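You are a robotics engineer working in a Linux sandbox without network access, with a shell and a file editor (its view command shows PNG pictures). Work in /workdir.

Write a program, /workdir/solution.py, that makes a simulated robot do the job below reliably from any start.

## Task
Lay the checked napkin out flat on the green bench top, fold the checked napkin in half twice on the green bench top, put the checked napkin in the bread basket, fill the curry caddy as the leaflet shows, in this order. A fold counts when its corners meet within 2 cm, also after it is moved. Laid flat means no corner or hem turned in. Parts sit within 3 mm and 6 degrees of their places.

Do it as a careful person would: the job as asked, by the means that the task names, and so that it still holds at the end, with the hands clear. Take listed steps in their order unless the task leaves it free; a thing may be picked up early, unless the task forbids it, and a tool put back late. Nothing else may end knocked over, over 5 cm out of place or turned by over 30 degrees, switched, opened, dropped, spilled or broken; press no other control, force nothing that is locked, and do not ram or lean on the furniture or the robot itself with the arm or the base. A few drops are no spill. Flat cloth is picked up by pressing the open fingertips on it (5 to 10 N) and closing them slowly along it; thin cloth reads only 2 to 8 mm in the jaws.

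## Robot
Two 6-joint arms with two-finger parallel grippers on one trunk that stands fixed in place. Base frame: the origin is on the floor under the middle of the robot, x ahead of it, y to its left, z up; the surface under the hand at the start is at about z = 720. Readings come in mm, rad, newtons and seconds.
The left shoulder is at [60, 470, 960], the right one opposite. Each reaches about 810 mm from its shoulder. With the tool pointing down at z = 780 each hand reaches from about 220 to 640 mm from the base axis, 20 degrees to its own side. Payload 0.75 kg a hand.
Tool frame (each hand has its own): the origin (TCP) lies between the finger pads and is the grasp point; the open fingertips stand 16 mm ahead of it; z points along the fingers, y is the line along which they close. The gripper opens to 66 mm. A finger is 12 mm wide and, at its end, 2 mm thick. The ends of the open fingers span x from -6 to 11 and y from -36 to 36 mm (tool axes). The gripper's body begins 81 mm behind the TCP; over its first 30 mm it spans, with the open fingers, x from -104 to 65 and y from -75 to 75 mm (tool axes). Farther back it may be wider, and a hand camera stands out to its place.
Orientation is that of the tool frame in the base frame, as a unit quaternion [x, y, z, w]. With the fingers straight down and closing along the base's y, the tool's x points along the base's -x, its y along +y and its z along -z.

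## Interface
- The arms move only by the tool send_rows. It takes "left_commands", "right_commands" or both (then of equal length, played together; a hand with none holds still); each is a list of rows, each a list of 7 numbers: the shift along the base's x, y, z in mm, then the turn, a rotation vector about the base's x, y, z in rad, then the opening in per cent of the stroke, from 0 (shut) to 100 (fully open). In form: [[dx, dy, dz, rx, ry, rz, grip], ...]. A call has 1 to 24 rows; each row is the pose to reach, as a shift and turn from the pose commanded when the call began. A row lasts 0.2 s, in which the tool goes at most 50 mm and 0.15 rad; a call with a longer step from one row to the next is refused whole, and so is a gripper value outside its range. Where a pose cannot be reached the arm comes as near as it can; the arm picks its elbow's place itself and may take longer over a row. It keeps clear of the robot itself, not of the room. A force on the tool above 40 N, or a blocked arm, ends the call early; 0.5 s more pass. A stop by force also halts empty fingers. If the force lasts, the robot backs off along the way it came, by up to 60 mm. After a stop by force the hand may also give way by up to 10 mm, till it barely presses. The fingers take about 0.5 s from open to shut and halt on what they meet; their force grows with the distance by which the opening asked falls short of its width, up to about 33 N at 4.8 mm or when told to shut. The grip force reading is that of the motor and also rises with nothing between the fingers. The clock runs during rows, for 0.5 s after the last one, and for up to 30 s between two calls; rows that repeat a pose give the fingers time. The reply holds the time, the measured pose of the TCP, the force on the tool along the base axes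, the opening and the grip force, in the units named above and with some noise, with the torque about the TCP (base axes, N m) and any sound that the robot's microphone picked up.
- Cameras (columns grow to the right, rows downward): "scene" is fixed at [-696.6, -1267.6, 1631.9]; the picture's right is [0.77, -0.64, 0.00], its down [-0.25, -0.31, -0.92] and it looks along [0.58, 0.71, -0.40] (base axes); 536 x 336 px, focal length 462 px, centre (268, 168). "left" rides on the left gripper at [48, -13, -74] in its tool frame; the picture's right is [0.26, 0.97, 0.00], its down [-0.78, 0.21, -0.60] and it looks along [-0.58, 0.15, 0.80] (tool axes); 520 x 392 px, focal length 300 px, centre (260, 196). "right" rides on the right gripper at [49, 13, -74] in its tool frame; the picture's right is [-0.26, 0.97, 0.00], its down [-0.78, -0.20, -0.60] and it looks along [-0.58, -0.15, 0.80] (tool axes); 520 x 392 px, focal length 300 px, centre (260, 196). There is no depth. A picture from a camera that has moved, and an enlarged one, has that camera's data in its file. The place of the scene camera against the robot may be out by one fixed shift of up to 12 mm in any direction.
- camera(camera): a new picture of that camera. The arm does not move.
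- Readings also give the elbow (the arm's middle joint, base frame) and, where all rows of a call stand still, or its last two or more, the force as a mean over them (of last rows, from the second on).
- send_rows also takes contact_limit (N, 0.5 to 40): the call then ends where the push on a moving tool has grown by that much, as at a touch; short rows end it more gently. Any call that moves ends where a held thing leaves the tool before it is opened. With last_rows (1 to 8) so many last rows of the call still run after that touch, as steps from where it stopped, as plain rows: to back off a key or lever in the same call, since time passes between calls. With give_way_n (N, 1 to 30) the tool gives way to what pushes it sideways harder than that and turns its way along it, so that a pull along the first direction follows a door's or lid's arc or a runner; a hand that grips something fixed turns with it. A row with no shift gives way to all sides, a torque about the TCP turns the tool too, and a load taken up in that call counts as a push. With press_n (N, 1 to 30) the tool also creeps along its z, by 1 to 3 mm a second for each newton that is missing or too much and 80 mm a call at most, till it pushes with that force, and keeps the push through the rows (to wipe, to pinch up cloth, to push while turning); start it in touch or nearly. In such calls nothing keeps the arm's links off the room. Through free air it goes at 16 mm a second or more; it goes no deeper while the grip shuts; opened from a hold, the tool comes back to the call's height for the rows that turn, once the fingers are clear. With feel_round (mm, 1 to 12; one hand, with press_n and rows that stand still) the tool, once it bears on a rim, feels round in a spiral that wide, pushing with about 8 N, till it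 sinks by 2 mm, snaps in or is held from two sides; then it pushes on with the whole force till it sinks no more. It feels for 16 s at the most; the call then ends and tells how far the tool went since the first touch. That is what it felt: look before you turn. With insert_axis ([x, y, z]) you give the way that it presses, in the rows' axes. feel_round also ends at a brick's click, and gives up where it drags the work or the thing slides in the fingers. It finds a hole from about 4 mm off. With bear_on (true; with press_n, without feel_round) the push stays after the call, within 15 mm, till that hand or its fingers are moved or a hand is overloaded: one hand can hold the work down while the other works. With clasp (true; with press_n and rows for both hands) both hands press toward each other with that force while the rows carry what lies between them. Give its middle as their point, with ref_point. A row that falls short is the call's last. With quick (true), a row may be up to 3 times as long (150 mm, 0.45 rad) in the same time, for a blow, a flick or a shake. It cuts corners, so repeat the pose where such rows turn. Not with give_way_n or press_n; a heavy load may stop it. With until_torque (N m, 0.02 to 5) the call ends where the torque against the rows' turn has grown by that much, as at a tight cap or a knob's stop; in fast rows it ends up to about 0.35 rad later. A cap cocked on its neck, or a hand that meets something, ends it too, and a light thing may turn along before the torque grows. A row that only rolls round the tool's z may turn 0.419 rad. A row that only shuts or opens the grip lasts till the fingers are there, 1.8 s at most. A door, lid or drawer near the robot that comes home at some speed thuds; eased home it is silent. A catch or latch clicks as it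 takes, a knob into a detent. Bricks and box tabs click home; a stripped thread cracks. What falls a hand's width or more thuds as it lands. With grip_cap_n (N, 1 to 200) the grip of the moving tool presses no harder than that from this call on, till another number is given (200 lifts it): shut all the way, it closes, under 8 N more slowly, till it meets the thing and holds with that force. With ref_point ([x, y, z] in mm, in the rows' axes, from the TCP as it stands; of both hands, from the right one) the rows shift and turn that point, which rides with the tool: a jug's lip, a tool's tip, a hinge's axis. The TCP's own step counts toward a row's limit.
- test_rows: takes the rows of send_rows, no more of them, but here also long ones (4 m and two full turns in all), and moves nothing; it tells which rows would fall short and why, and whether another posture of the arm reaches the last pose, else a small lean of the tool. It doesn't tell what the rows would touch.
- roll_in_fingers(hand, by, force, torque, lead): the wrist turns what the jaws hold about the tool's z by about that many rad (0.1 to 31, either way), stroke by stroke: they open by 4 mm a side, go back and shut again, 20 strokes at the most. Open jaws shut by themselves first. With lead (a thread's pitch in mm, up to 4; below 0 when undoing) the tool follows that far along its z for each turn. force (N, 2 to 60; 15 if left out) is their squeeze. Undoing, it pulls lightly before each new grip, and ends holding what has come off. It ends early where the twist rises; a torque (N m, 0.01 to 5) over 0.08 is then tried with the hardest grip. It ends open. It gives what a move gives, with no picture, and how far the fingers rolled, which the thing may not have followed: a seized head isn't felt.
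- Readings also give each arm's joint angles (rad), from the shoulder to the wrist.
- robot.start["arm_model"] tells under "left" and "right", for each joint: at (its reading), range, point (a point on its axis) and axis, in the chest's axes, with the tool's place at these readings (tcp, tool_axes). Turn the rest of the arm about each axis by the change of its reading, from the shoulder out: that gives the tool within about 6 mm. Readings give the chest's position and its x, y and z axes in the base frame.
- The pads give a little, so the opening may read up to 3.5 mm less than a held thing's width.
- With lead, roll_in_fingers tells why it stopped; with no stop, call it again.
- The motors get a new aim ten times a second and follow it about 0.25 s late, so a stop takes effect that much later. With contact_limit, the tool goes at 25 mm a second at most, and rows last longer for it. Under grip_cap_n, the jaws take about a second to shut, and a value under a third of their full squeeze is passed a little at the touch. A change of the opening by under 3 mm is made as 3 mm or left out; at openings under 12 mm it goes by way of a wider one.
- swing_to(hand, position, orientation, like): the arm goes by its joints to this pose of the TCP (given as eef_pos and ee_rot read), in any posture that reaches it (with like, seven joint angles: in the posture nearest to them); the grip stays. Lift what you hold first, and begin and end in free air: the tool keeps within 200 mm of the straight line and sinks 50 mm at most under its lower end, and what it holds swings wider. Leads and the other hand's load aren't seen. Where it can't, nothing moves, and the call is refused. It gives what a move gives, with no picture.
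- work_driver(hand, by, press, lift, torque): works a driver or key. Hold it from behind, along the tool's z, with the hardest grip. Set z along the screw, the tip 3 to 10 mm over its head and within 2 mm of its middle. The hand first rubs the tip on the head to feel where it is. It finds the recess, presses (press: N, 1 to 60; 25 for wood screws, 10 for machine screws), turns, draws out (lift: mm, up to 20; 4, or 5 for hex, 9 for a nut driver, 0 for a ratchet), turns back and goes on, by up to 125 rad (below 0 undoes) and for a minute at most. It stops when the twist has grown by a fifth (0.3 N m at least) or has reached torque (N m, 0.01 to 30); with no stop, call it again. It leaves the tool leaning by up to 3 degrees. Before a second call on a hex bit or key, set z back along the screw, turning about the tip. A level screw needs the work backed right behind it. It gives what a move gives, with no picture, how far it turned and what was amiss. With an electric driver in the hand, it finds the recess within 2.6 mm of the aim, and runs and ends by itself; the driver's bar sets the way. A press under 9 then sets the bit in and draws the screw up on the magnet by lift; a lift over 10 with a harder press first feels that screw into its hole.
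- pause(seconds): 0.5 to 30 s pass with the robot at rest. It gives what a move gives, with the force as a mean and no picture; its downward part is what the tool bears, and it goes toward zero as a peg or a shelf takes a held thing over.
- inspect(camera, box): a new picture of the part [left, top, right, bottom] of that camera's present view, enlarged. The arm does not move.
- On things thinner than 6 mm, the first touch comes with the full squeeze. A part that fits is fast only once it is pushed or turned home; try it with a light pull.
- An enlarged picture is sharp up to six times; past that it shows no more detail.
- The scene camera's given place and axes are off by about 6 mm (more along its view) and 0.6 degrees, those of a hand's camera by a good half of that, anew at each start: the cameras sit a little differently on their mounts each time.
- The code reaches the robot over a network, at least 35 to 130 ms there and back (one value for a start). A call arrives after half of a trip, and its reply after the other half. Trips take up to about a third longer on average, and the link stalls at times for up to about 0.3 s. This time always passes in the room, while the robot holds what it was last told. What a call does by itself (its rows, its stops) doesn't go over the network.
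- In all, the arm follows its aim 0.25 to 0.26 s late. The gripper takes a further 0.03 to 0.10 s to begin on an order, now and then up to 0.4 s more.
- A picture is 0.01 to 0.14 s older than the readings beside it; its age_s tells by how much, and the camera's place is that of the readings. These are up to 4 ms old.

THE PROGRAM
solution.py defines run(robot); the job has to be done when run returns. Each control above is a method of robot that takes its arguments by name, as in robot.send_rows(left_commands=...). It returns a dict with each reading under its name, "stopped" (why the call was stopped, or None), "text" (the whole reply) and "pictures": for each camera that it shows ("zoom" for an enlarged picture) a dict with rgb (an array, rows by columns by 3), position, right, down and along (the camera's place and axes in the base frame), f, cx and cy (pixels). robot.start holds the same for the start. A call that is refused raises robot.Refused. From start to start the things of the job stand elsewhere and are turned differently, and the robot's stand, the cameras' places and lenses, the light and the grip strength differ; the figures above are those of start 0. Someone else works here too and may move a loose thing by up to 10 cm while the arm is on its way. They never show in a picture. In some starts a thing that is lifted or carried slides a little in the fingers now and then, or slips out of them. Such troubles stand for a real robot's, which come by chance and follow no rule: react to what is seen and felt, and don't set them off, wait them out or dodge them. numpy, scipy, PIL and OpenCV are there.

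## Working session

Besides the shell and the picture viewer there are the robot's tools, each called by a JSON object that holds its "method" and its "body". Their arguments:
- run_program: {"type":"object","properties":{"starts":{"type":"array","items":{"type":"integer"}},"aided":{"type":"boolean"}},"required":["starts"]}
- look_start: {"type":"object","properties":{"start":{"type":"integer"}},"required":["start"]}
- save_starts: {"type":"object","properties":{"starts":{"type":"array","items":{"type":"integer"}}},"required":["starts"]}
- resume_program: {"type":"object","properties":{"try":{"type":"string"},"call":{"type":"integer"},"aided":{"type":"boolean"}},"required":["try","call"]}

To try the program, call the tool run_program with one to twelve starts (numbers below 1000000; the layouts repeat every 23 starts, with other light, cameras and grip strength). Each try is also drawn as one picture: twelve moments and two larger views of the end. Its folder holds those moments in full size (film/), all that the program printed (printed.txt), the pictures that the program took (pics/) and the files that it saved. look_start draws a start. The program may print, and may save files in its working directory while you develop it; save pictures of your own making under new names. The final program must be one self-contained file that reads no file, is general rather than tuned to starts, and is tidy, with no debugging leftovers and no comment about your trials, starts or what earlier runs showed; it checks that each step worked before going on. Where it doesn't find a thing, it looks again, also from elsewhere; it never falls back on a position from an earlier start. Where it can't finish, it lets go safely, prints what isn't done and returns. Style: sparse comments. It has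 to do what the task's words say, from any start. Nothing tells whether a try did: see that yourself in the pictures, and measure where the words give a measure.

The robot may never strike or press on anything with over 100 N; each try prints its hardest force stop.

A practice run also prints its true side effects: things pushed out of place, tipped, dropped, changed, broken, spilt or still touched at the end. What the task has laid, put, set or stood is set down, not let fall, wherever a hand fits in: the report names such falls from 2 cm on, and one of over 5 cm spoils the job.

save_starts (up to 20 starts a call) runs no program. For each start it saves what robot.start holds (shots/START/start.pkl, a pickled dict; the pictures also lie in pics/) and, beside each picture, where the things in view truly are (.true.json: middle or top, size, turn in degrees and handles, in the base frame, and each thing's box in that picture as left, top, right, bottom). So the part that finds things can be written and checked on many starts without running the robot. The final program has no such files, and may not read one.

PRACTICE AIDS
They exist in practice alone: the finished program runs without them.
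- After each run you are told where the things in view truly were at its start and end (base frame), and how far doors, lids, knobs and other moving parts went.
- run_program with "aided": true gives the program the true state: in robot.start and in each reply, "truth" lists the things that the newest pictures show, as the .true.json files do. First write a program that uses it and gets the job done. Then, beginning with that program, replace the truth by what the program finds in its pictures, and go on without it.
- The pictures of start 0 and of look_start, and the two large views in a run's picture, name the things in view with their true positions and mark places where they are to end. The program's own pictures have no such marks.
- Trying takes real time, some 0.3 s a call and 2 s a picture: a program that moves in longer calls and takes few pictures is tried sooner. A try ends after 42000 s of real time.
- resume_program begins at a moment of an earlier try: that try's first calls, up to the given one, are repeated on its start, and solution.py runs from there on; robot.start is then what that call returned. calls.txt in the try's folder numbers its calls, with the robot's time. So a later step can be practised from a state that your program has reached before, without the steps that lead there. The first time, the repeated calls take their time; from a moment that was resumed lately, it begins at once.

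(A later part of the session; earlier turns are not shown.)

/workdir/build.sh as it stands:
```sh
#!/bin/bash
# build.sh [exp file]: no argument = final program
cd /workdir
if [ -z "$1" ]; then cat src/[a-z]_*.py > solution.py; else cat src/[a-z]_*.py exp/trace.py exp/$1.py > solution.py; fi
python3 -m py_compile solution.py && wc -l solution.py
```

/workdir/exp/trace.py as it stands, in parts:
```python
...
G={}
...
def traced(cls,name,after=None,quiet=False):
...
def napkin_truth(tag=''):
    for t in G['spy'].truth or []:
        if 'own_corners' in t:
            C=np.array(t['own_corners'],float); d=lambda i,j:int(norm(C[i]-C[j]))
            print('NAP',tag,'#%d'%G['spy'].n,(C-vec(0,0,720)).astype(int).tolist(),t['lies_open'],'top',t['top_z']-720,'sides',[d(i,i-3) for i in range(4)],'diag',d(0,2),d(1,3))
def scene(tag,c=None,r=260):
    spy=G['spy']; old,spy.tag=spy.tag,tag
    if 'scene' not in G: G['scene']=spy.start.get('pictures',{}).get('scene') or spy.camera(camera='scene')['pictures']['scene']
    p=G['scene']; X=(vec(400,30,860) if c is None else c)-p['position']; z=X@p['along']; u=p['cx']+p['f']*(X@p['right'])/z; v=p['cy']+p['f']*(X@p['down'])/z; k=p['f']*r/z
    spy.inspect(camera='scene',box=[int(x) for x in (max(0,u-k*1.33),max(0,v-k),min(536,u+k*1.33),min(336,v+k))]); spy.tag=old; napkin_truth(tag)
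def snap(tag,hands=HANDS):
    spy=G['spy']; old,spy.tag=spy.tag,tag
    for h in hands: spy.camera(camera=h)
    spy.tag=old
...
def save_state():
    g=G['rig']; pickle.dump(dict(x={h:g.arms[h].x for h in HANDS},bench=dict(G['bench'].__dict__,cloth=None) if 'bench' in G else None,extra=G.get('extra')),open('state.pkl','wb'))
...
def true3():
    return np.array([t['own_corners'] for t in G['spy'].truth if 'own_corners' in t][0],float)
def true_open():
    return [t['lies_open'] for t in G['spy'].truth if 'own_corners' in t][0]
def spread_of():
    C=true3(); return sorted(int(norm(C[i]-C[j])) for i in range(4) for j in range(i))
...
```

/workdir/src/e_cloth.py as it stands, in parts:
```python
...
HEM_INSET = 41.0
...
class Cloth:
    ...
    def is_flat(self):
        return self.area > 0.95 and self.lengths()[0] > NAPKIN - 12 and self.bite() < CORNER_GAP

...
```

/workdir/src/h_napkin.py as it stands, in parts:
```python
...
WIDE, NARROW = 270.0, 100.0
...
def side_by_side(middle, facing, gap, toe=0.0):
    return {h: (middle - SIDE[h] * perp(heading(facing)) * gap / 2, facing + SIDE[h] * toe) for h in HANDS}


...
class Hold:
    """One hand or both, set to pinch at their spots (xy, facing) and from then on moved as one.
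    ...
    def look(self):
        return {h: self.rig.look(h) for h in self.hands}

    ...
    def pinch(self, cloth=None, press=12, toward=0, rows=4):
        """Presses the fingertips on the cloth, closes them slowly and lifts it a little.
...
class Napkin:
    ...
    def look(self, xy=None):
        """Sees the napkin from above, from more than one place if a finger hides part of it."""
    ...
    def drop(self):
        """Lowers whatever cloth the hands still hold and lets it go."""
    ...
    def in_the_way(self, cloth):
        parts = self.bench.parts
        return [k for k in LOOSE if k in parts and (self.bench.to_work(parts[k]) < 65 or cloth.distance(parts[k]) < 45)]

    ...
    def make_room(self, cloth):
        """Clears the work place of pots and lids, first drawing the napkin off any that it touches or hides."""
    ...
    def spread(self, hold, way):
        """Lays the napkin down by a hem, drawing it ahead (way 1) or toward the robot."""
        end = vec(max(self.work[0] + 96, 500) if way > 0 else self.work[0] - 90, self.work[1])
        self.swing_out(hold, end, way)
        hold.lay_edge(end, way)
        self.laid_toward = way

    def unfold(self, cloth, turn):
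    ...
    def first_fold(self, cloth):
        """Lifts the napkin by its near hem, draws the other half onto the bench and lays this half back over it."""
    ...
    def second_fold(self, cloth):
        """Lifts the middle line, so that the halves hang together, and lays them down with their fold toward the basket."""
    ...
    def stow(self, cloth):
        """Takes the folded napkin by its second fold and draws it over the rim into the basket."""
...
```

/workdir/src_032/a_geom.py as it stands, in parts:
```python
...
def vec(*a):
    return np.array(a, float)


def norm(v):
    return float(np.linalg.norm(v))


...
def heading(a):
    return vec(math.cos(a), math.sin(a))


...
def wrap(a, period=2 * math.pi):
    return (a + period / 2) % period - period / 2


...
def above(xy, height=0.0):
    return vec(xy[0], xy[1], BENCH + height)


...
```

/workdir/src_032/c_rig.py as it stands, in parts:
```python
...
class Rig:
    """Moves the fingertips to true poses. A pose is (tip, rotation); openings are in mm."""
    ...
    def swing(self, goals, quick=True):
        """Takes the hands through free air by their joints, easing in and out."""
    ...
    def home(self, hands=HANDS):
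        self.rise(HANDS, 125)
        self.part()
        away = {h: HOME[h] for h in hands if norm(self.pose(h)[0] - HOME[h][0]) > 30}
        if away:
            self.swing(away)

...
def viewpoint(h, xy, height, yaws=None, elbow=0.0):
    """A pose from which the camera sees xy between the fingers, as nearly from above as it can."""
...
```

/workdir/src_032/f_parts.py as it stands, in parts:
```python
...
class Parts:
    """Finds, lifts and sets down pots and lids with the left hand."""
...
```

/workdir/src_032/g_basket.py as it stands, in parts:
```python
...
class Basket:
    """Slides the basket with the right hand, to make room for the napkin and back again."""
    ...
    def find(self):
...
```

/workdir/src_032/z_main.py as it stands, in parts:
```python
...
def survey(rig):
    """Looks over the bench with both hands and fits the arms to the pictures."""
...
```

```bash
cd /workdir && cat > exp/t11.py <<'E'
MOCK='mock' in os.getcwd()
def near_good():
    C=true3(); i=np.argsort(C[:,0])[:2]; d=C[i[0]]-C[i[1]]; return 321<norm(d)<340 and abs(d[0])<120
_press=Rig.press
def press(self,hands,force):
    if force==8: scene('preslide',vec(370,20,750),190)
    _press(self,hands,force)
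Rig.press=press
traced(Hold,'slide',lambda s,a,r:scene('slid',vec(390,40,750),190),quiet=True)
def near_hold(cloth):
    facing = wrap(cloth.turn(), math.pi / 2)
    corners = sorted(cloth.corners(), key=lambda c: c @ heading(facing))
    return Hold(G['rig'], side_by_side(np.mean(corners[:2], 0) + HEM_INSET * heading(facing), facing, WIDE))
def body(rig):
    G['bench']=bench=survey(rig); spy=G['spy']; print('survey t=%.0f'%spy.t,len(bench.parts),bench.front,bench.work,bench.basket); save_state()
    parts=Parts(rig,bench); basket=Basket(rig,bench); nap=Napkin(rig,bench,parts,basket)
    G['limit']=480
    cloth=nap.look(); basket.make_room(nap.work,cloth); cloth=nap.make_room(cloth); save_state()
    flat=False
    for turn in range(14):
        try:
            print('STATE flat',cloth.is_flat(),'open',true_open(),'near',near_good())
            flat|=cloth.is_flat()
            if near_good() and true_open()>.8 and (spy.t>265 or flat and spy.t>205 or MOCK):
                if nap.in_the_way(cloth): cloth=nap.make_room(cloth)
                print('BASE1',spy.n); nap.first_fold(cloth); cloth=nap.look()
                if spread_of()[1]>40 and not MOCK: continue
                print('BASE2',spy.n); nap.second_fold(cloth); cloth=nap.look()
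                if cloth.area>.36: continue
                print('BASE3',spy.n); rig.home(['left']); nap.stow(cloth); basket.find(); napkin_truth('end'); print('FINAL',spread_of())
                scene('end',above(bench.basket[:2],20),170)
                rig.swing({'right':viewpoint('right',bench.basket[:2],300)}); snap('basket',['right'])
                return
            if flat and near_good() and not nap.in_the_way(cloth):
                hold=near_hold(cloth); hold.pinch(cloth); nap.spread(hold,-1)
            else: nap.unfold(cloth,turn)
        except Slipped: print('SLIPPED'); nap.drop()
        cloth=nap.look()
E
./build.sh t11 && for s in 0 3 8; do timeout 280 python3 tools/mock.py $s 2>&1 | tail -5; tail -3 /tmp/mock_start$s/log.txt | cut -c1-200; done; grep -c . /tmp/mock_start8/log.txt; grep -E "BASE|STATE|Trace|Error" /tmp/mock_start8/log.txt
```

```text
1863 solution.py
MOCK near limit left [450.7  60.  736. ] [0.7 1.2 0.6 0.4 1.4 1.1] ['second_fold', 'pinch'] ['body', 'w', 'w', 'second_fold', 'w']
MOCK near limit left [450.7  60.  736. ] [0.7 1.2 0.6 0.4 1.4 1.1] ['second_fold', 'pinch'] ['body', 'w', 'w', 'second_fold', 'w']
MOCK near limit left [450.7  60.  736. ] [0.7 1.2 0.6 0.4 1.4 1.1] ['second_fold', 'pinch'] ['body', 'w', 'w', 'second_fold', 'w']
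MOCK near limit left [455.7  54.8 751.8] [0.7 1.2 0.6 0.4 1.4 1.1] ['second_fold', 'pinch'] ['w', 'w', 'second_fold', 'w', 'pinch']
mock time 215.6999999999999
FINAL [165, 165, 165, 165, 233, 233]
NAP end #209 [[520, -442, 1], [355, -442, 1], [355, -277, 1], [520, -277, 1]] 0.25 top 60.0 sides [165, 165, 165, 165] diag 233 233
END t=216 real 17
EXCEPTION
mock time 480.39999999999884
                                               ^^^^^^^^^^^^
TimeUp
END t=480 real 33
EXCEPTION
mock time 480.2999999999992
                                               ^^^^^^^^^^^^
TimeUp
END t=480 real 25
307
STATE flat False open 0.28 near False
STATE flat True open 1.0 near True
Traceback (most recent call last):
```

```bash
cd /workdir && grep -vE "^NAP|touch|spots|^    up" /tmp/mock_start8/log.txt | cut -c1-170 | head -70
```

```text
survey t=10 9 244.0 [415.  20.] [ 389.2 -232.2    0. ]
 look #20-23 t=11 () -> Cloth(0.30)
     seen [[339, 79], [418, -42], [608, 82], [558, 228]] box [183.9 267.9] lengths [144.3 154.1 226.2 265.6] bite 27.8 D [118, 149, 211, 213, 214, 268]
 find #23-25 t=13 () -> [ 389.4 -246.7    0. ]
  find #25-27 t=14 () -> [ 388.5 -247.1    0. ]
  find #33-36 t=24 () -> [ 389.1 -246.8    0. ]
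  find #42-45 t=33 () -> [ 389.1 -246.8    0. ]
  find #51-54 t=43 () -> [ 389.  -246.8    0. ]
 slide #25-60 t=49 ([ 389.4 -309.9   -0. ] Cloth(0.30)) -> EXC
MOCK ignores the basket could not be slid to its place
    spot #64-64 t=54 ((pot red) [417.  273.9 762. ] _ False) -> None
    search #64-66 t=55 ((pot red)) -> None
    spot #68-68 t=57 ((pot red) [415.4 294.6 762. ] _ False) -> [416.2 298.6 742.6]
      vs truth [ 7.2 32.6  1.6]
    spot #70-70 t=58 ((pot red) [416.2 298.6 742.6] _ False) -> [417.2 299.3 736.6]
      vs truth [ 8.2 33.3 -4.4]
   pick #62-76 t=63 ((pot red)) -> (0 [  4.2  -0.  -21.4])
    set_down #77-82 t=69 ((pot red) [411.9 330.4 740.6] M) -> True
   park #76-82 t=69 ((pot red) 0 [  4.2  -0.  -21.4]) -> True
  move_aside #62-82 t=69 ((pot red)) -> None
    spot #85-85 t=71 ((lid yellow) [336.2 221.1 728.5] _ False) -> [330.1 212.3 727. ]
      vs truth [ 3.1  4.3 -5. ]
    spot #87-87 t=72 ((lid yellow) [330.1 212.3 727. ] _ False) -> [332.  212.4 726.1]
      vs truth [ 5.   4.4 -5.9]
   pick #82-93 t=77 ((lid yellow)) -> (0 [-3.4  0.   4.3])
    set_down #94-99 t=84 ((lid yellow) [452.6 403.9 732.8] M) -> True
   park #93-99 t=84 ((lid yellow) 0 [-3.4  0.   4.3]) -> True
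  move_aside #82-99 t=84 ((lid yellow)) -> None
  look #99-102 t=87 () -> Cloth(0.29)
     seen [[337, 74], [413, -38], [606, 80], [556, 224]] box [182.8 267. ] lengths [135.9 152.2 226.4 265.7] bite 30.4 D [118, 149, 211, 213, 214, 268]
    spot #104-104 t=89 ((pot red) [416.9 274.  762. ] _ False) -> None
    search #104-106 t=91 ((pot red)) -> None
    spot #108-108 t=93 ((pot red) [312.1 441.4 762. ] _ False) -> [300.9 452.5 738. ]
      vs truth [-108.1  186.5   -3. ]
    spot #110-110 t=94 ((pot red) [300.9 452.5 738. ] _ False) -> [303.1 453.  729.2]
      vs truth [-105.9  187.   -11.8]
   pick #102-114 t=98 ((pot red)) -> (0 [  0.2   0.  -23.1])
    set_down #115-120 t=105 ((pot red) [300.2 535.9 738.9] M) -> True
   park #114-120 t=105 ((pot red) 0 [  0.2   0.  -23.1]) -> True
  move_aside #102-120 t=105 ((pot red)) -> None
    spot #123-123 t=108 ((lid yellow) [336.2 220.7 728.5] _ False) -> [329.8 212.6 727.1]
      vs truth [ 2.8  4.6 -4.9]
    spot #125-125 t=109 ((lid yellow) [329.8 212.6 727.1] _ False) -> [330.3 213.  727.5]
      vs truth [ 3.3  5.  -4.5]
   pick #120-131 t=114 ((lid yellow)) -> (0 [-3.3  0.   4.3])
    set_down #132-137 t=120 ((lid yellow) [404.9 345.1 732.8] M) -> True
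   park #131-137 t=120 ((lid yellow) 0 [-3.3  0.   4.3]) -> True
  move_aside #120-137 t=120 ((lid yellow)) -> None
  look #137-140 t=123 () -> Cloth(0.29)
     seen [[337, 74], [413, -39], [606, 81], [556, 224]] box [183.  266.1] lengths [135.9 151.9 226.9 265.2] bite 30.5 D [118, 149, 211, 213, 214, 268]
    spot #142-142 t=125 ((pot red) [416.9 274.1 762. ] _ False) -> None
    search #142-144 t=127 ((pot red)) -> None
    spot #146-146 t=129 ((pot red) [312.1 441.4 762. ] _ False) -> [301.  452.6 739. ]
      vs truth [-108.   186.6   -2. ]
    spot #148-148 t=130 ((pot red) [301.  452.6 739. ] _ False) -> [303.1 452.9 729.2]
      vs truth [-105.9  186.9  -11.8]
   pick #140-152 t=134 ((pot red)) -> (0 [  0.2   0.  -23.1])
    set_down #153-158 t=142 ((pot red) [300.1 535.9 738.9] M) -> True
   park #152-158 t=142 ((pot red) 0 [  0.2   0.  -23.1]) -> True
  move_aside #140-158 t=142 ((pot red)) -> None
    spot #161-161 t=144 ((lid yellow) [336.  220.8 728.5] _ False) -> [329.7 212.7 727. ]
      vs truth [ 2.7  4.7 -5. ]
    spot #163-163 t=145 ((lid yellow) [329.7 212.7 727. ] _ False) -> [330.2 213.  727.4]
      vs truth [ 3.2  5.  -4.6]
   pick #158-169 t=150 ((lid yellow)) -> (0 [-3.3  0.   4.3])
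    set_down #170-175 t=157 ((lid yellow) [404.9 345.1 732.8] M) -> True
   park #169-175 t=157 ((lid yellow) 0 [-3.3  0.   4.3]) -> True
  move_aside #158-175 t=157 ((lid yellow)) -> None
  look #175-178 t=159 () -> Cloth(0.29)
     seen [[337, 74], [413, -39], [606, 81], [556, 224]] box [183.  266.1] lengths [135.9 151.9 226.9 265.2] bite 30.5 D [118, 149, 211, 213, 214, 268]
```

{"method": "run_program", "body": {"starts": [5,12,13,14,15,16,17,18,19,20,21,22], "aided": true}}

```text
start 5: the program ran to its end; ended at 481 s after 301 calls; force stops 0; side effects: roti napkin is still touched; picture: runs/034_start5/film.png
truly, at the start (base frame, mm): checked napkin middle [328.0, 62.0, 741.0], its own corners [[236.0, 118.0, 721.0], [254.0, -22.0, 721.0], [392.0, -21.0, 721.0], [351.0, 187.0, 721.0]], 29% lying open; green bench top top [490.0, 63.0, 720.0], turned -90.0 degrees; roti basket top [413.0, -223.0, 724.0], turned -81.0 degrees; curry caddy middle [385.0, 378.0, 732.0], turned -90.0 degrees; yellow dhal pot middle [275.0, 240.0, 741.0], turned -90.0 degrees; yellow pot lid middle [217.0, 379.0, 732.0], turned -152.0 degrees; red curry pot middle [476.0, 339.0, 741.0], turned -140.0 degrees; red pot lid middle [254.0, 577.0, 732.0], turned 66.0 degrees; green chutney pot middle [354.0, 544.0, 741.0], turned 106.0 degrees; green pot lid middle [239.0, 472.0, 732.0], turned 26.0 degrees; bread basket middle [413.0, -223.0, 737.0], turned -81.0 degrees; leaflet middle [690.0, 278.0, 853.0], turned -90.0 degrees
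truly, at the end (base frame, mm): checked napkin middle [421.0, 59.0, 723.0], its own corners [[281.0, 241.0, 721.0], [262.0, -81.0, 731.0], [574.0, -101.0, 720.0], [567.0, 216.0, 721.0]], 88% lying open; green bench top top [490.0, 63.0, 720.0], turned -90.0 degrees; roti basket top [429.0, -309.0, 724.0], turned -92.0 degrees; curry caddy middle [385.0, 378.0, 732.0], turned -90.0 degrees; yellow dhal pot middle [268.0, 272.0, 741.0], turned -86.0 degrees; yellow pot lid middle [217.0, 379.0, 732.0], turned -152.0 degrees; red curry pot middle [476.0, 339.0, 741.0], turned -140.0 degrees; red pot lid middle [254.0, 577.0, 732.0], turned 66.0 degrees; green chutney pot middle [354.0, 544.0, 741.0], turned 106.0 degrees; green pot lid middle [239.0, 472.0, 732.0], turned 26.0 degrees; leaflet middle [690.0, 278.0, 853.0], turned -90.0 degrees; bread basket middle [429.0, -309.0, 737.0], turned -92.0 degrees
EXCEPTION

start 12: the program ran to its end; ended at 481 s after 327 calls; force stops 0; side effects: none; picture: runs/034_start12/film.png
truly, at the start (base frame, mm): checked napkin middle [421.0, 56.0, 740.0], its own corners [[348.0, 100.0, 726.0], [387.0, -1.0, 721.0], [498.0, -22.0, 721.0], [523.0, 176.0, 721.0]], 25% lying open; green bench top top [540.0, 113.0, 720.0], turned -90.0 degrees; roti basket top [380.0, -258.0, 724.0], turned -84.0 degrees; curry caddy middle [527.0, 399.0, 732.0], turned -78.0 degrees; yellow dhal pot middle [440.0, 594.0, 741.0], turned -74.0 degrees; yellow pot lid middle [252.0, 349.0, 732.0], turned -94.0 degrees; red curry pot middle [335.0, 311.0, 741.0], turned 34.0 degrees; red pot lid middle [415.0, 510.0, 732.0], turned -71.0 degrees; green chutney pot middle [263.0, 616.0, 741.0], turned 125.0 degrees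; green pot lid middle [353.0, 393.0, 732.0], turned 0.0 degrees; bread basket middle [380.0, -258.0, 737.0], turned -84.0 degrees; leaflet middle [723.0, 375.0, 853.0], turned -86.0 degrees
truly, at the end (base frame, mm): checked napkin middle [519.0, -1.0, 728.0], its own corners [[481.0, -155.0, 721.0], [506.0, -153.0, 720.0], [504.0, 150.0, 721.0], [546.0, 162.0, 721.0]], 25% lying open; green bench top top [540.0, 113.0, 720.0], turned -90.0 degrees; roti basket top [383.0, -317.0, 724.0], turned -89.0 degrees; curry caddy middle [527.0, 399.0, 732.0], turned -78.0 degrees; yellow dhal pot middle [440.0, 594.0, 741.0], turned -74.0 degrees; yellow pot lid middle [252.0, 349.0, 732.0], turned -94.0 degrees; red curry pot middle [335.0, 311.0, 741.0], turned 34.0 degrees; red pot lid middle [415.0, 510.0, 732.0], turned -71.0 degrees; green chutney pot middle [263.0, 616.0, 741.0], turned 125.0 degrees; green pot lid middle [353.0, 393.0, 732.0], turned 0.0 degrees; bread basket middle [383.0, -317.0, 737.0], turned -89.0 degrees; leaflet middle [723.0, 375.0, 853.0], turned -86.0 degrees
EXCEPTION

start 13: the program ran to its end; ended at 481 s after 314 calls; force stops 0; side effects: roti napkin is still touched; picture: runs/034_start13/film.png
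truly, at the start (base frame, mm): checked napkin middle [422.0, 36.0, 740.0], its own corners [[348.0, 83.0, 722.0], [378.0, -24.0, 721.0], [513.0, -48.0, 722.0], [448.0, 93.0, 726.0]], 20% lying open; green bench top top [590.0, 63.0, 720.0], turned -90.0 degrees; roti basket top [504.0, -293.0, 724.0], turned -102.0 degrees; curry caddy middle [586.0, 457.0, 732.0], turned 27.0 degrees; yellow dhal pot middle [406.0, 404.0, 741.0], turned -88.0 degrees; yellow pot lid middle [315.0, 218.0, 732.0], turned -21.0 degrees; red curry pot middle [422.0, 227.0, 741.0], turned -62.0 degrees; red pot lid middle [524.0, 292.0, 732.0], turned -27.0 degrees; green chutney pot middle [360.0, 493.0, 741.0], turned 77.0 degrees; green pot lid middle [307.0, 370.0, 732.0], turned -111.0 degrees; bread basket middle [504.0, -293.0, 737.0], turned -102.0 degrees
truly, at the end (base frame, mm): checked napkin middle [333.0, -48.0, 732.0], its own corners [[329.0, 127.0, 720.0], [308.0, -55.0, 721.0], [438.0, -176.0, 724.0], [308.0, -66.0, 720.0]], 18% lying open; green bench top top [590.0, 63.0, 720.0], turned -90.0 degrees; roti basket top [504.0, -319.0, 724.0], turned -92.0 degrees; curry caddy middle [586.0, 457.0, 732.0], turned 27.0 degrees; yellow dhal pot middle [406.0, 404.0, 741.0], turned -88.0 degrees; yellow pot lid middle [306.0, 278.0, 732.0], turned -15.0 degrees; red curry pot middle [417.0, 301.0, 741.0], turned -54.0 degrees; red pot lid middle [524.0, 292.0, 732.0], turned -27.0 degrees; green chutney pot middle [360.0, 493.0, 741.0], turned 77.0 degrees; green pot lid middle [307.0, 370.0, 732.0], turned -111.0 degrees; bread basket middle [504.0, -319.0, 737.0], turned -92.0 degrees
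truly, parts that move: desk fan speed dial turns from 0 (shut) to 120 (open) degrees: 0 at the start, 0 to 0 on the way, 0 at the end
EXCEPTION

start 14: the program ran to its end; ended at 481 s after 341 calls; force stops 0; side effects: roti napkin is still touched; picture: runs/034_start14/film.png
truly, at the start (base frame, mm): checked napkin middle [444.0, 84.0, 739.0], its own corners [[344.0, 72.0, 721.0], [437.0, 39.0, 721.0], [572.0, 77.0, 721.0], [441.0, 241.0, 721.0]], 29% lying open; green bench top top [540.0, 113.0, 720.0], turned -90.0 degrees; roti basket top [435.0, -245.0, 724.0], turned -100.0 degrees; curry caddy middle [511.0, 414.0, 732.0], turned -44.0 degrees; yellow dhal pot middle [360.0, 392.0, 741.0], turned -86.0 degrees; yellow pot lid middle [370.0, 599.0, 732.0], turned -108.0 degrees; red curry pot middle [330.0, 315.0, 741.0], turned -3.0 degrees; red pot lid middle [269.0, 491.0, 732.0], turned -103.0 degrees; green chutney pot middle [275.0, 409.0, 741.0], turned 31.0 degrees; green pot lid middle [240.0, 595.0, 732.0], turned 179.0 degrees; bread basket middle [435.0, -245.0, 737.0], turned -100.0 degrees
truly, at the end (base frame, mm): checked napkin middle [462.0, 22.0, 941.0], its own corners [[436.0, 182.0, 1066.0], [430.0, -134.0, 1032.0], [477.0, -144.0, 783.0], [477.0, 173.0, 800.0]], 13% lying open; green bench top top [540.0, 113.0, 720.0], turned -90.0 degrees; curry caddy middle [511.0, 414.0, 732.0], turned -44.0 degrees; yellow dhal pot middle [360.0, 392.0, 741.0], turned -86.0 degrees; yellow pot lid middle [370.0, 599.0, 732.0], turned -108.0 degrees; red curry pot middle [330.0, 315.0, 741.0], turned -3.0 degrees; red pot lid middle [269.0, 491.0, 732.0], turned -103.0 degrees; green chutney pot middle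 [275.0, 409.0, 741.0], turned 31.0 degrees; green pot lid middle [240.0, 595.0, 732.0], turned 179.0 degrees; bread basket middle [436.0, -311.0, 737.0], turned -90.0 degrees
EXCEPTION

start 15: the program ran to its end; ended at 481 s after 320 calls; force stops 0; side effects: roti napkin is still touched; picture: runs/034_start15/film.png
truly, at the start (base frame, mm): checked napkin middle [417.0, 25.0, 741.0], its own corners [[340.0, 77.0, 728.0], [377.0, -19.0, 721.0], [483.0, -56.0, 721.0], [509.0, 160.0, 721.0]], 30% lying open; green bench top top [590.0, 63.0, 720.0], turned -90.0 degrees; roti basket top [391.0, -292.0, 724.0], turned -92.0 degrees; curry caddy middle [578.0, 435.0, 732.0], turned 117.0 degrees; yellow dhal pot middle [316.0, 308.0, 741.0], turned -170.0 degrees; yellow pot lid middle [408.0, 411.0, 732.0], turned 48.0 degrees; red curry pot middle [395.0, 321.0, 741.0], turned -175.0 degrees; red pot lid middle [295.0, 389.0, 732.0], turned -112.0 degrees; green chutney pot middle [429.0, 516.0, 741.0], turned -70.0 degrees; green pot lid middle [315.0, 481.0, 732.0], turned 115.0 degrees; bread basket middle [391.0, -292.0, 737.0], turned -92.0 degrees
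truly, at the end (base frame, mm): checked napkin middle [389.0, 0.0, 948.0], its own corners [[382.0, 166.0, 1043.0], [399.0, -129.0, 1030.0], [407.0, -153.0, 787.0], [391.0, 159.0, 794.0]], 7% lying open; green bench top top [590.0, 63.0, 720.0], turned -90.0 degrees; roti basket top [389.0, -315.0, 724.0], turned -91.0 degrees; curry caddy middle [578.0, 435.0, 732.0], turned 117.0 degrees; yellow dhal pot middle [316.0, 308.0, 741.0], turned -170.0 degrees; yellow pot lid middle [408.0, 411.0, 732.0], turned 48.0 degrees; red curry pot middle [395.0, 321.0, 741.0], turned -175.0 degrees; red pot lid middle [295.0, 389.0, 732.0], turned -112.0 degrees; green chutney pot middle [429.0, 516.0, 741.0], turned -70.0 degrees; green pot lid middle [315.0, 481.0, 732.0], turned 115.0 degrees; bread basket middle [389.0, -315.0, 737.0], turned -91.0 degrees
truly, parts that move: desk fan speed dial turns from 0 (shut) to 120 (open) degrees: 0 at the start, 0 to 0 on the way, 0 at the end
EXCEPTION

start 16: the program ran to its end; ended at 481 s after 339 calls; force stops 0; side effects: roti napkin is still touched; picture: runs/034_start16/film.png
truly, at the start (base frame, mm): checked napkin middle [477.0, 113.0, 741.0], its own corners [[371.0, 119.0, 721.0], [460.0, 41.0, 721.0], [589.0, 85.0, 721.0], [442.0, 146.0, 749.0]], 21% lying open; green bench top top [590.0, 63.0, 720.0], turned -90.0 degrees; roti basket top [384.0, -219.0, 724.0], turned -87.0 degrees; curry caddy middle [553.0, 450.0, 732.0], turned 70.0 degrees; yellow dhal pot middle [383.0, 503.0, 741.0], turned 89.0 degrees; yellow pot lid middle [294.0, 193.0, 732.0], turned -153.0 degrees; red curry pot middle [468.0, 244.0, 741.0], turned 28.0 degrees; red pot lid middle [284.0, 468.0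, 732.0], turned -31.0 degrees; green chutney pot middle [417.0, 400.0, 741.0], turned 51.0 degrees; green pot lid middle [326.0, 353.0, 732.0], turned -74.0 degrees; bread basket middle [384.0, -219.0, 737.0], turned -87.0 degrees; leaflet middle [763.0, 362.0, 853.0], turned -90.0 degrees
truly, at the end (base frame, mm): checked napkin middle [331.0, -14.0, 728.0], its own corners [[275.0, 190.0, 721.0], [289.0, -110.0, 725.0], [301.0, -140.0, 722.0], [438.0, 23.0, 721.0]], 46% lying open; green bench top top [590.0, 63.0, 720.0], turned -90.0 degrees; roti basket top [386.0, -307.0, 724.0], turned -91.0 degrees; curry caddy middle [553.0, 450.0, 732.0], turned 70.0 degrees; yellow dhal pot middle [383.0, 503.0, 741.0], turned 89.0 degrees; yellow pot lid middle [554.0, 262.0, 732.0], turned -124.0 degrees; red curry pot middle [462.0, 272.0, 741.0], turned 30.0 degrees; red pot lid middle [284.0, 468.0, 732.0], turned -31.0 degrees; green chutney pot middle [417.0, 400.0, 741.0], turned 51.0 degrees; green pot lid middle [326.0, 353.0, 732.0], turned -74.0 degrees; bread basket middle [386.0, -307.0, 737.0], turned -91.0 degrees
truly, parts that move: desk fan speed dial turns from 0 (shut) to 120 (open) degrees: 0 at the start, 0 to 0 on the way, 0 at the end
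EXCEPTION

start 17: the program ran to its end; ended at 441 s after 290 calls; force stops 0; side effects: none; picture: runs/034_start17/film.png
truly, at the start (base frame, mm): checked napkin middle [428.0, 78.0, 739.0], its own corners [[343.0, 131.0, 721.0], [391.0, 30.0, 721.0], [508.0, 20.0, 721.0], [462.0, 233.0, 721.0]], 28% lying open; green bench top top [590.0, 63.0, 720.0], turned -90.0 degrees; roti basket top [422.0, -222.0, 724.0], turned -116.0 degrees; curry caddy middle [499.0, 390.0, 732.0], turned 105.0 degrees; yellow dhal pot middle [395.0, 368.0, 741.0], turned -89.0 degrees; yellow pot lid middle [321.0, 182.0, 732.0], turned 9.0 degrees; red curry pot middle [316.0, 362.0, 741.0], turned 99.0 degrees; red pot lid middle [361.0, 532.0, 732.0], turned -143.0 degrees; green chutney pot middle [392.0, 447.0, 741.0], turned -83.0 degrees; green pot lid middle [305.0, 446.0, 732.0], turned 104.0 degrees; bread basket middle [422.0, -222.0, 737.0], turned -116.0 degrees; leaflet middle [734.0, 331.0, 853.0], turned -84.0 degrees
truly, at the end (base frame, mm): checked napkin middle [426.0, -306.0, 730.0], its own corners [[355.0, -222.0, 725.0], [346.0, -219.0, 725.0], [367.0, -217.0, 734.0], [371.0, -233.0, 724.0]], 26% lying open; green bench top top [590.0, 63.0, 720.0], turned -90.0 degrees; roti basket top [424.0, -314.0, 724.0], turned -92.0 degrees; curry caddy middle [499.0, 390.0, 732.0], turned 105.0 degrees; yellow dhal pot middle [395.0, 368.0, 741.0], turned -89.0 degrees; yellow pot lid middle [305.0, 285.0, 732.0], turned 8.0 degrees; red curry pot middle [316.0, 362.0, 741.0], turned 99.0 degrees; red pot lid middle [361.0, 532.0, 732.0], turned -143.0 degrees; green chutney pot middle [392.0, 447.0, 741.0], turned -83.0 degrees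; green pot lid middle [305.0, 446.0, 732.0], turned 104.0 degrees; bread basket middle [424.0, -314.0, 737.0], turned -92.0 degrees; leaflet middle [734.0, 331.0, 853.0], turned -84.0 degrees
truly, parts that move: desk fan speed dial turns from 0 (shut) to 120 (open) degrees: 0 at the start, 0 to 0 on the way, 0 at the end

start 18: the program ran to its end; ended at 481 s after 315 calls; force stops 0; side effects: roti napkin is still touched; picture: runs/034_start18/film.png
truly, at the start (base frame, mm): checked napkin middle [493.0, 141.0, 740.0], its own corners [[403.0, 131.0, 728.0], [498.0, 75.0, 721.0], [591.0, 96.0, 721.0], [465.0, 304.0, 721.0]], 30% lying open; green bench top top [590.0, 163.0, 720.0], turned -90.0 degrees; roti basket top [410.0, -184.0, 724.0], turned -91.0 degrees; curry caddy middle [586.0, 487.0, 732.0], turned 136.0 degrees; yellow dhal pot middle [416.0, 505.0, 741.0], turned -100.0 degrees; yellow pot lid middle [340.0, 276.0, 732.0], turned -6.0 degrees; red curry pot middle [293.0, 561.0, 741.0], turned -33.0 degrees; red pot lid middle [419.0, 430.0, 732.0], turned -171.0 degrees; green chutney pot middle [498.0, 666.0, 741.0], turned 74.0 degrees; green pot lid middle [296.0, 387.0, 732.0], turned -121.0 degrees; bread basket middle [410.0, -184.0, 737.0], turned -91.0 degrees
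truly, at the end (base frame, mm): checked napkin middle [412.0, 21.0, 764.0], its own corners [[433.0, 180.0, 795.0], [305.0, 194.0, 721.0], [289.0, -138.0, 724.0], [453.0, -133.0, 823.0]], 52% lying open; green bench top top [590.0, 163.0, 720.0], turned -90.0 degrees; curry caddy middle [586.0, 487.0, 732.0], turned 136.0 degrees; yellow dhal pot middle [416.0, 505.0, 741.0], turned -100.0 degrees; yellow pot lid middle [340.0, 276.0, 732.0], turned -6.0 degrees; red curry pot middle [293.0, 561.0, 741.0], turned -33.0 degrees; red pot lid middle [419.0, 430.0, 732.0], turned -171.0 degrees; green chutney pot middle [498.0, 666.0, 741.0], turned 74.0 degrees; green pot lid middle [296.0, 387.0, 732.0], turned -121.0 degrees; bread basket middle [406.0, -312.0, 737.0], turned -90.0 degrees
EXCEPTION

start 19: the program ran to its end; ended at 417 s after 277 calls; force stops 0; side effects: none; picture: runs/034_start19/film.png
truly, at the start (base frame, mm): checked napkin middle [398.0, 19.0, 739.0], its own corners [[322.0, 75.0, 722.0], [355.0, -36.0, 721.0], [494.0, -34.0, 721.0], [452.0, 151.0, 721.0]], 27% lying open; green bench top top [590.0, 63.0, 720.0], turned -90.0 degrees; roti basket top [471.0, -312.0, 724.0], turned -96.0 degrees; curry caddy middle [563.0, 338.0, 732.0], turned -142.0 degrees; yellow dhal pot middle [376.0, 440.0, 741.0], turned -97.0 degrees; yellow pot lid middle [290.0, 514.0, 732.0], turned 95.0 degrees; red curry pot middle [371.0, 572.0, 741.0], turned 58.0 degrees; red pot lid middle [492.0, 532.0, 732.0], turned -15.0 degrees; green chutney pot middle [296.0, 390.0, 741.0], turned -19.0 degrees; green pot lid middle [360.0, 160.0, 732.0], turned 96.0 degrees
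truly, at the end (base frame, mm): checked napkin middle [480.0, -268.0, 737.0], its own corners [[443.0, -166.0, 731.0], [384.0, -240.0, 725.0], [407.0, -201.0, 726.0], [450.0, -193.0, 726.0]], 27% lying open; green bench top top [590.0, 63.0, 720.0], turned -90.0 degrees; roti basket top [471.0, -312.0, 724.0], turned -96.0 degrees; curry caddy middle [563.0, 338.0, 732.0], turned -142.0 degrees; yellow dhal pot middle [376.0, 440.0, 741.0], turned -97.0 degrees; yellow pot lid middle [290.0, 514.0, 732.0], turned 95.0 degrees; red curry pot middle [371.0, 572.0, 741.0], turned 58.0 degrees; red pot lid middle [492.0, 532.0, 732.0], turned -15.0 degrees; green chutney pot middle [296.0, 390.0, 741.0], turned -19.0 degrees; green pot lid middle [311.0, 283.0, 732.0], turned 104.0 degrees; bread basket middle [471.0, -312.0, 737.0], turned -96.0 degrees

start 20: the program ran to its end; ended at 480 s after 301 calls; force stops 0; side effects: roti napkin is still touched; picture: runs/034_start20/film.png
truly, at the start (base frame, mm): checked napkin middle [358.0, 21.0, 743.0], its own corners [[264.0, 54.0, 730.0], [312.0, -70.0, 721.0], [444.0, -46.0, 721.0], [341.0, 103.0, 722.0]], 22% lying open; green bench top top [540.0, 63.0, 720.0], turned -90.0 degrees; roti basket top [452.0, -231.0, 724.0], turned -106.0 degrees; curry caddy middle [542.0, 438.0, 732.0], turned 50.0 degrees; yellow dhal pot middle [278.0, 556.0, 741.0], turned -62.0 degrees; yellow pot lid middle [250.0, 406.0, 732.0], turned -116.0 degrees; red curry pot middle [368.0, 531.0, 741.0], turned -14.0 degrees; red pot lid middle [319.0, 298.0, 732.0], turned 83.0 degrees; green chutney pot middle [316.0, 174.0, 741.0], turned -94.0 degrees; green pot lid middle [460.0, 279.0, 732.0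], turned -32.0 degrees; bread basket middle [452.0, -231.0, 737.0], turned -106.0 degrees; leaflet middle [764.0, 380.0, 853.0], turned -87.0 degrees
truly, at the end (base frame, mm): checked napkin middle [430.0, 41.0, 942.0], its own corners [[453.0, 201.0, 804.0], [432.0, -116.0, 797.0], [448.0, -107.0, 1051.0], [447.0, 188.0, 1054.0]], 12% lying open; roti basket top [445.0, -329.0, 724.0], turned -93.0 degrees; curry caddy middle [542.0, 438.0, 732.0], turned 50.0 degrees; yellow dhal pot middle [278.0, 556.0, 741.0], turned -62.0 degrees; yellow pot lid middle [250.0, 406.0, 732.0], turned -116.0 degrees; red curry pot middle [368.0, 531.0, 741.0], turned -14.0 degrees; red pot lid middle [319.0, 298.0, 732.0], turned 83.0 degrees; green chutney pot middle [391.0, 344.0, 741.0], turned -67.0 degrees; green pot lid middle [460.0, 279.0, 732.0], turned -32.0 degrees; bread basket middle [445.0, -329.0, 737.0], turned -93.0 degrees
EXCEPTION

start 21: the program ran to its end; ended at 426 s after 284 calls; force stops 0; side effects: none; picture: runs/034_start21/film.png
truly, at the start (base frame, mm): checked napkin middle [477.0, 106.0, 740.0], its own corners [[397.0, 146.0, 721.0], [435.0, 16.0, 721.0], [547.0, 39.0, 721.0], [539.0, 266.0, 721.0]], 30% lying open; green bench top top [590.0, 113.0, 720.0], turned -90.0 degrees; roti basket top [405.0, -251.0, 724.0], turned -82.0 degrees; curry caddy middle [482.0, 464.0, 732.0], turned -90.0 degrees; yellow dhal pot middle [583.0, 466.0, 741.0], turned 73.0 degrees; yellow pot lid middle [352.0, 455.0, 732.0], turned -13.0 degrees; red curry pot middle [390.0, 240.0, 741.0], turned -107.0 degrees; red pot lid middle [314.0, 572.0, 732.0], turned 141.0 degrees; green chutney pot middle [411.0, 623.0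, 741.0], turned 88.0 degrees; green pot lid middle [310.0, 194.0, 732.0], turned 88.0 degrees; bread basket middle [405.0, -251.0, 737.0], turned -82.0 degrees; leaflet middle [755.0, 383.0, 853.0], turned -96.0 degrees
truly, at the end (base frame, mm): checked napkin middle [497.0, -52.0, 727.0], its own corners [[394.0, -83.0, 732.0], [605.0, -123.0, 721.0], [572.0, 153.0, 721.0], [402.0, -9.0, 721.0]], 51% lying open; green bench top top [590.0, 113.0, 720.0], turned -90.0 degrees; roti basket top [406.0, -315.0, 724.0], turned -89.0 degrees; curry caddy middle [482.0, 464.0, 732.0], turned -90.0 degrees; yellow dhal pot middle [583.0, 466.0, 741.0], turned 73.0 degrees; yellow pot lid middle [352.0, 455.0, 732.0], turned -13.0 degrees; red curry pot middle [363.0, 308.0, 741.0], turned -99.0 degrees; red pot lid middle [314.0, 572.0, 732.0], turned 141.0 degrees; green chutney pot middle [411.0, 623.0, 741.0], turned 88.0 degrees; green pot lid middle [448.0, 295.0, 732.0], turned 89.0 degrees; bread basket middle [406.0, -315.0, 737.0], turned -89.0 degrees

start 22: the program ran to its end; ended at 482 s after 341 calls; force stops 0; side effects: none; picture: runs/034_start22/film.png
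truly, at the start (base frame, mm): checked napkin middle [428.0, 50.0, 740.0], its own corners [[348.0, 107.0, 721.0], [389.0, 1.0, 721.0], [487.0, -31.0, 721.0], [532.0, 152.0, 746.0]], 26% lying open; green bench top top [590.0, 63.0, 720.0], turned -90.0 degrees; roti basket top [434.0, -269.0, 724.0], turned -64.0 degrees; curry caddy middle [612.0, 336.0, 732.0], turned 63.0 degrees; yellow dhal pot middle [353.0, 403.0, 741.0], turned -74.0 degrees; yellow pot lid middle [290.0, 171.0, 732.0], turned -102.0 degrees; red curry pot middle [378.0, 242.0, 741.0], turned -101.0 degrees; red pot lid middle [404.0, 571.0, 732.0], turned -51.0 degrees; green chutney pot middle [475.0, 250.0, 741.0], turned 160.0 degrees; green pot lid middle [314.0, 527.0, 732.0], turned 61.0 degrees; bread basket middle [434.0, -269.0, 737.0], turned -64.0 degrees
truly, at the end (base frame, mm): checked napkin middle [308.0, 7.0, 729.0], its own corners [[281.0, 165.0, 748.0], [295.0, 152.0, 735.0], [259.0, -158.0, 725.0], [277.0, -135.0, 720.0]], 29% lying open; green bench top top [590.0, 63.0, 720.0], turned -90.0 degrees; roti basket top [430.0, -315.0, 724.0], turned -88.0 degrees; curry caddy middle [612.0, 336.0, 732.0], turned 63.0 degrees; yellow dhal pot middle [353.0, 403.0, 741.0], turned -74.0 degrees; yellow pot lid middle [423.0, 317.0, 732.0], turned -73.0 degrees; red curry pot middle [339.0, 297.0, 741.0], turned -96.0 degrees; red pot lid middle [404.0, 571.0, 732.0], turned -51.0 degrees; green chutney pot middle [509.0, 345.0, 741.0], turned -165.0 degrees; green pot lid middle [314.0, 527.0, 732.0], turned 61.0 degrees; bread basket middle [430.0, -315.0, 737.0], turned -88.0 degrees
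EXCEPTION
```

```bash
cd /workdir && W=150 N=12 python3 tools/ov.py 034 '5,12,13,14,15,16,17,18,19,20,21,22'
```

```text
(no output)
```

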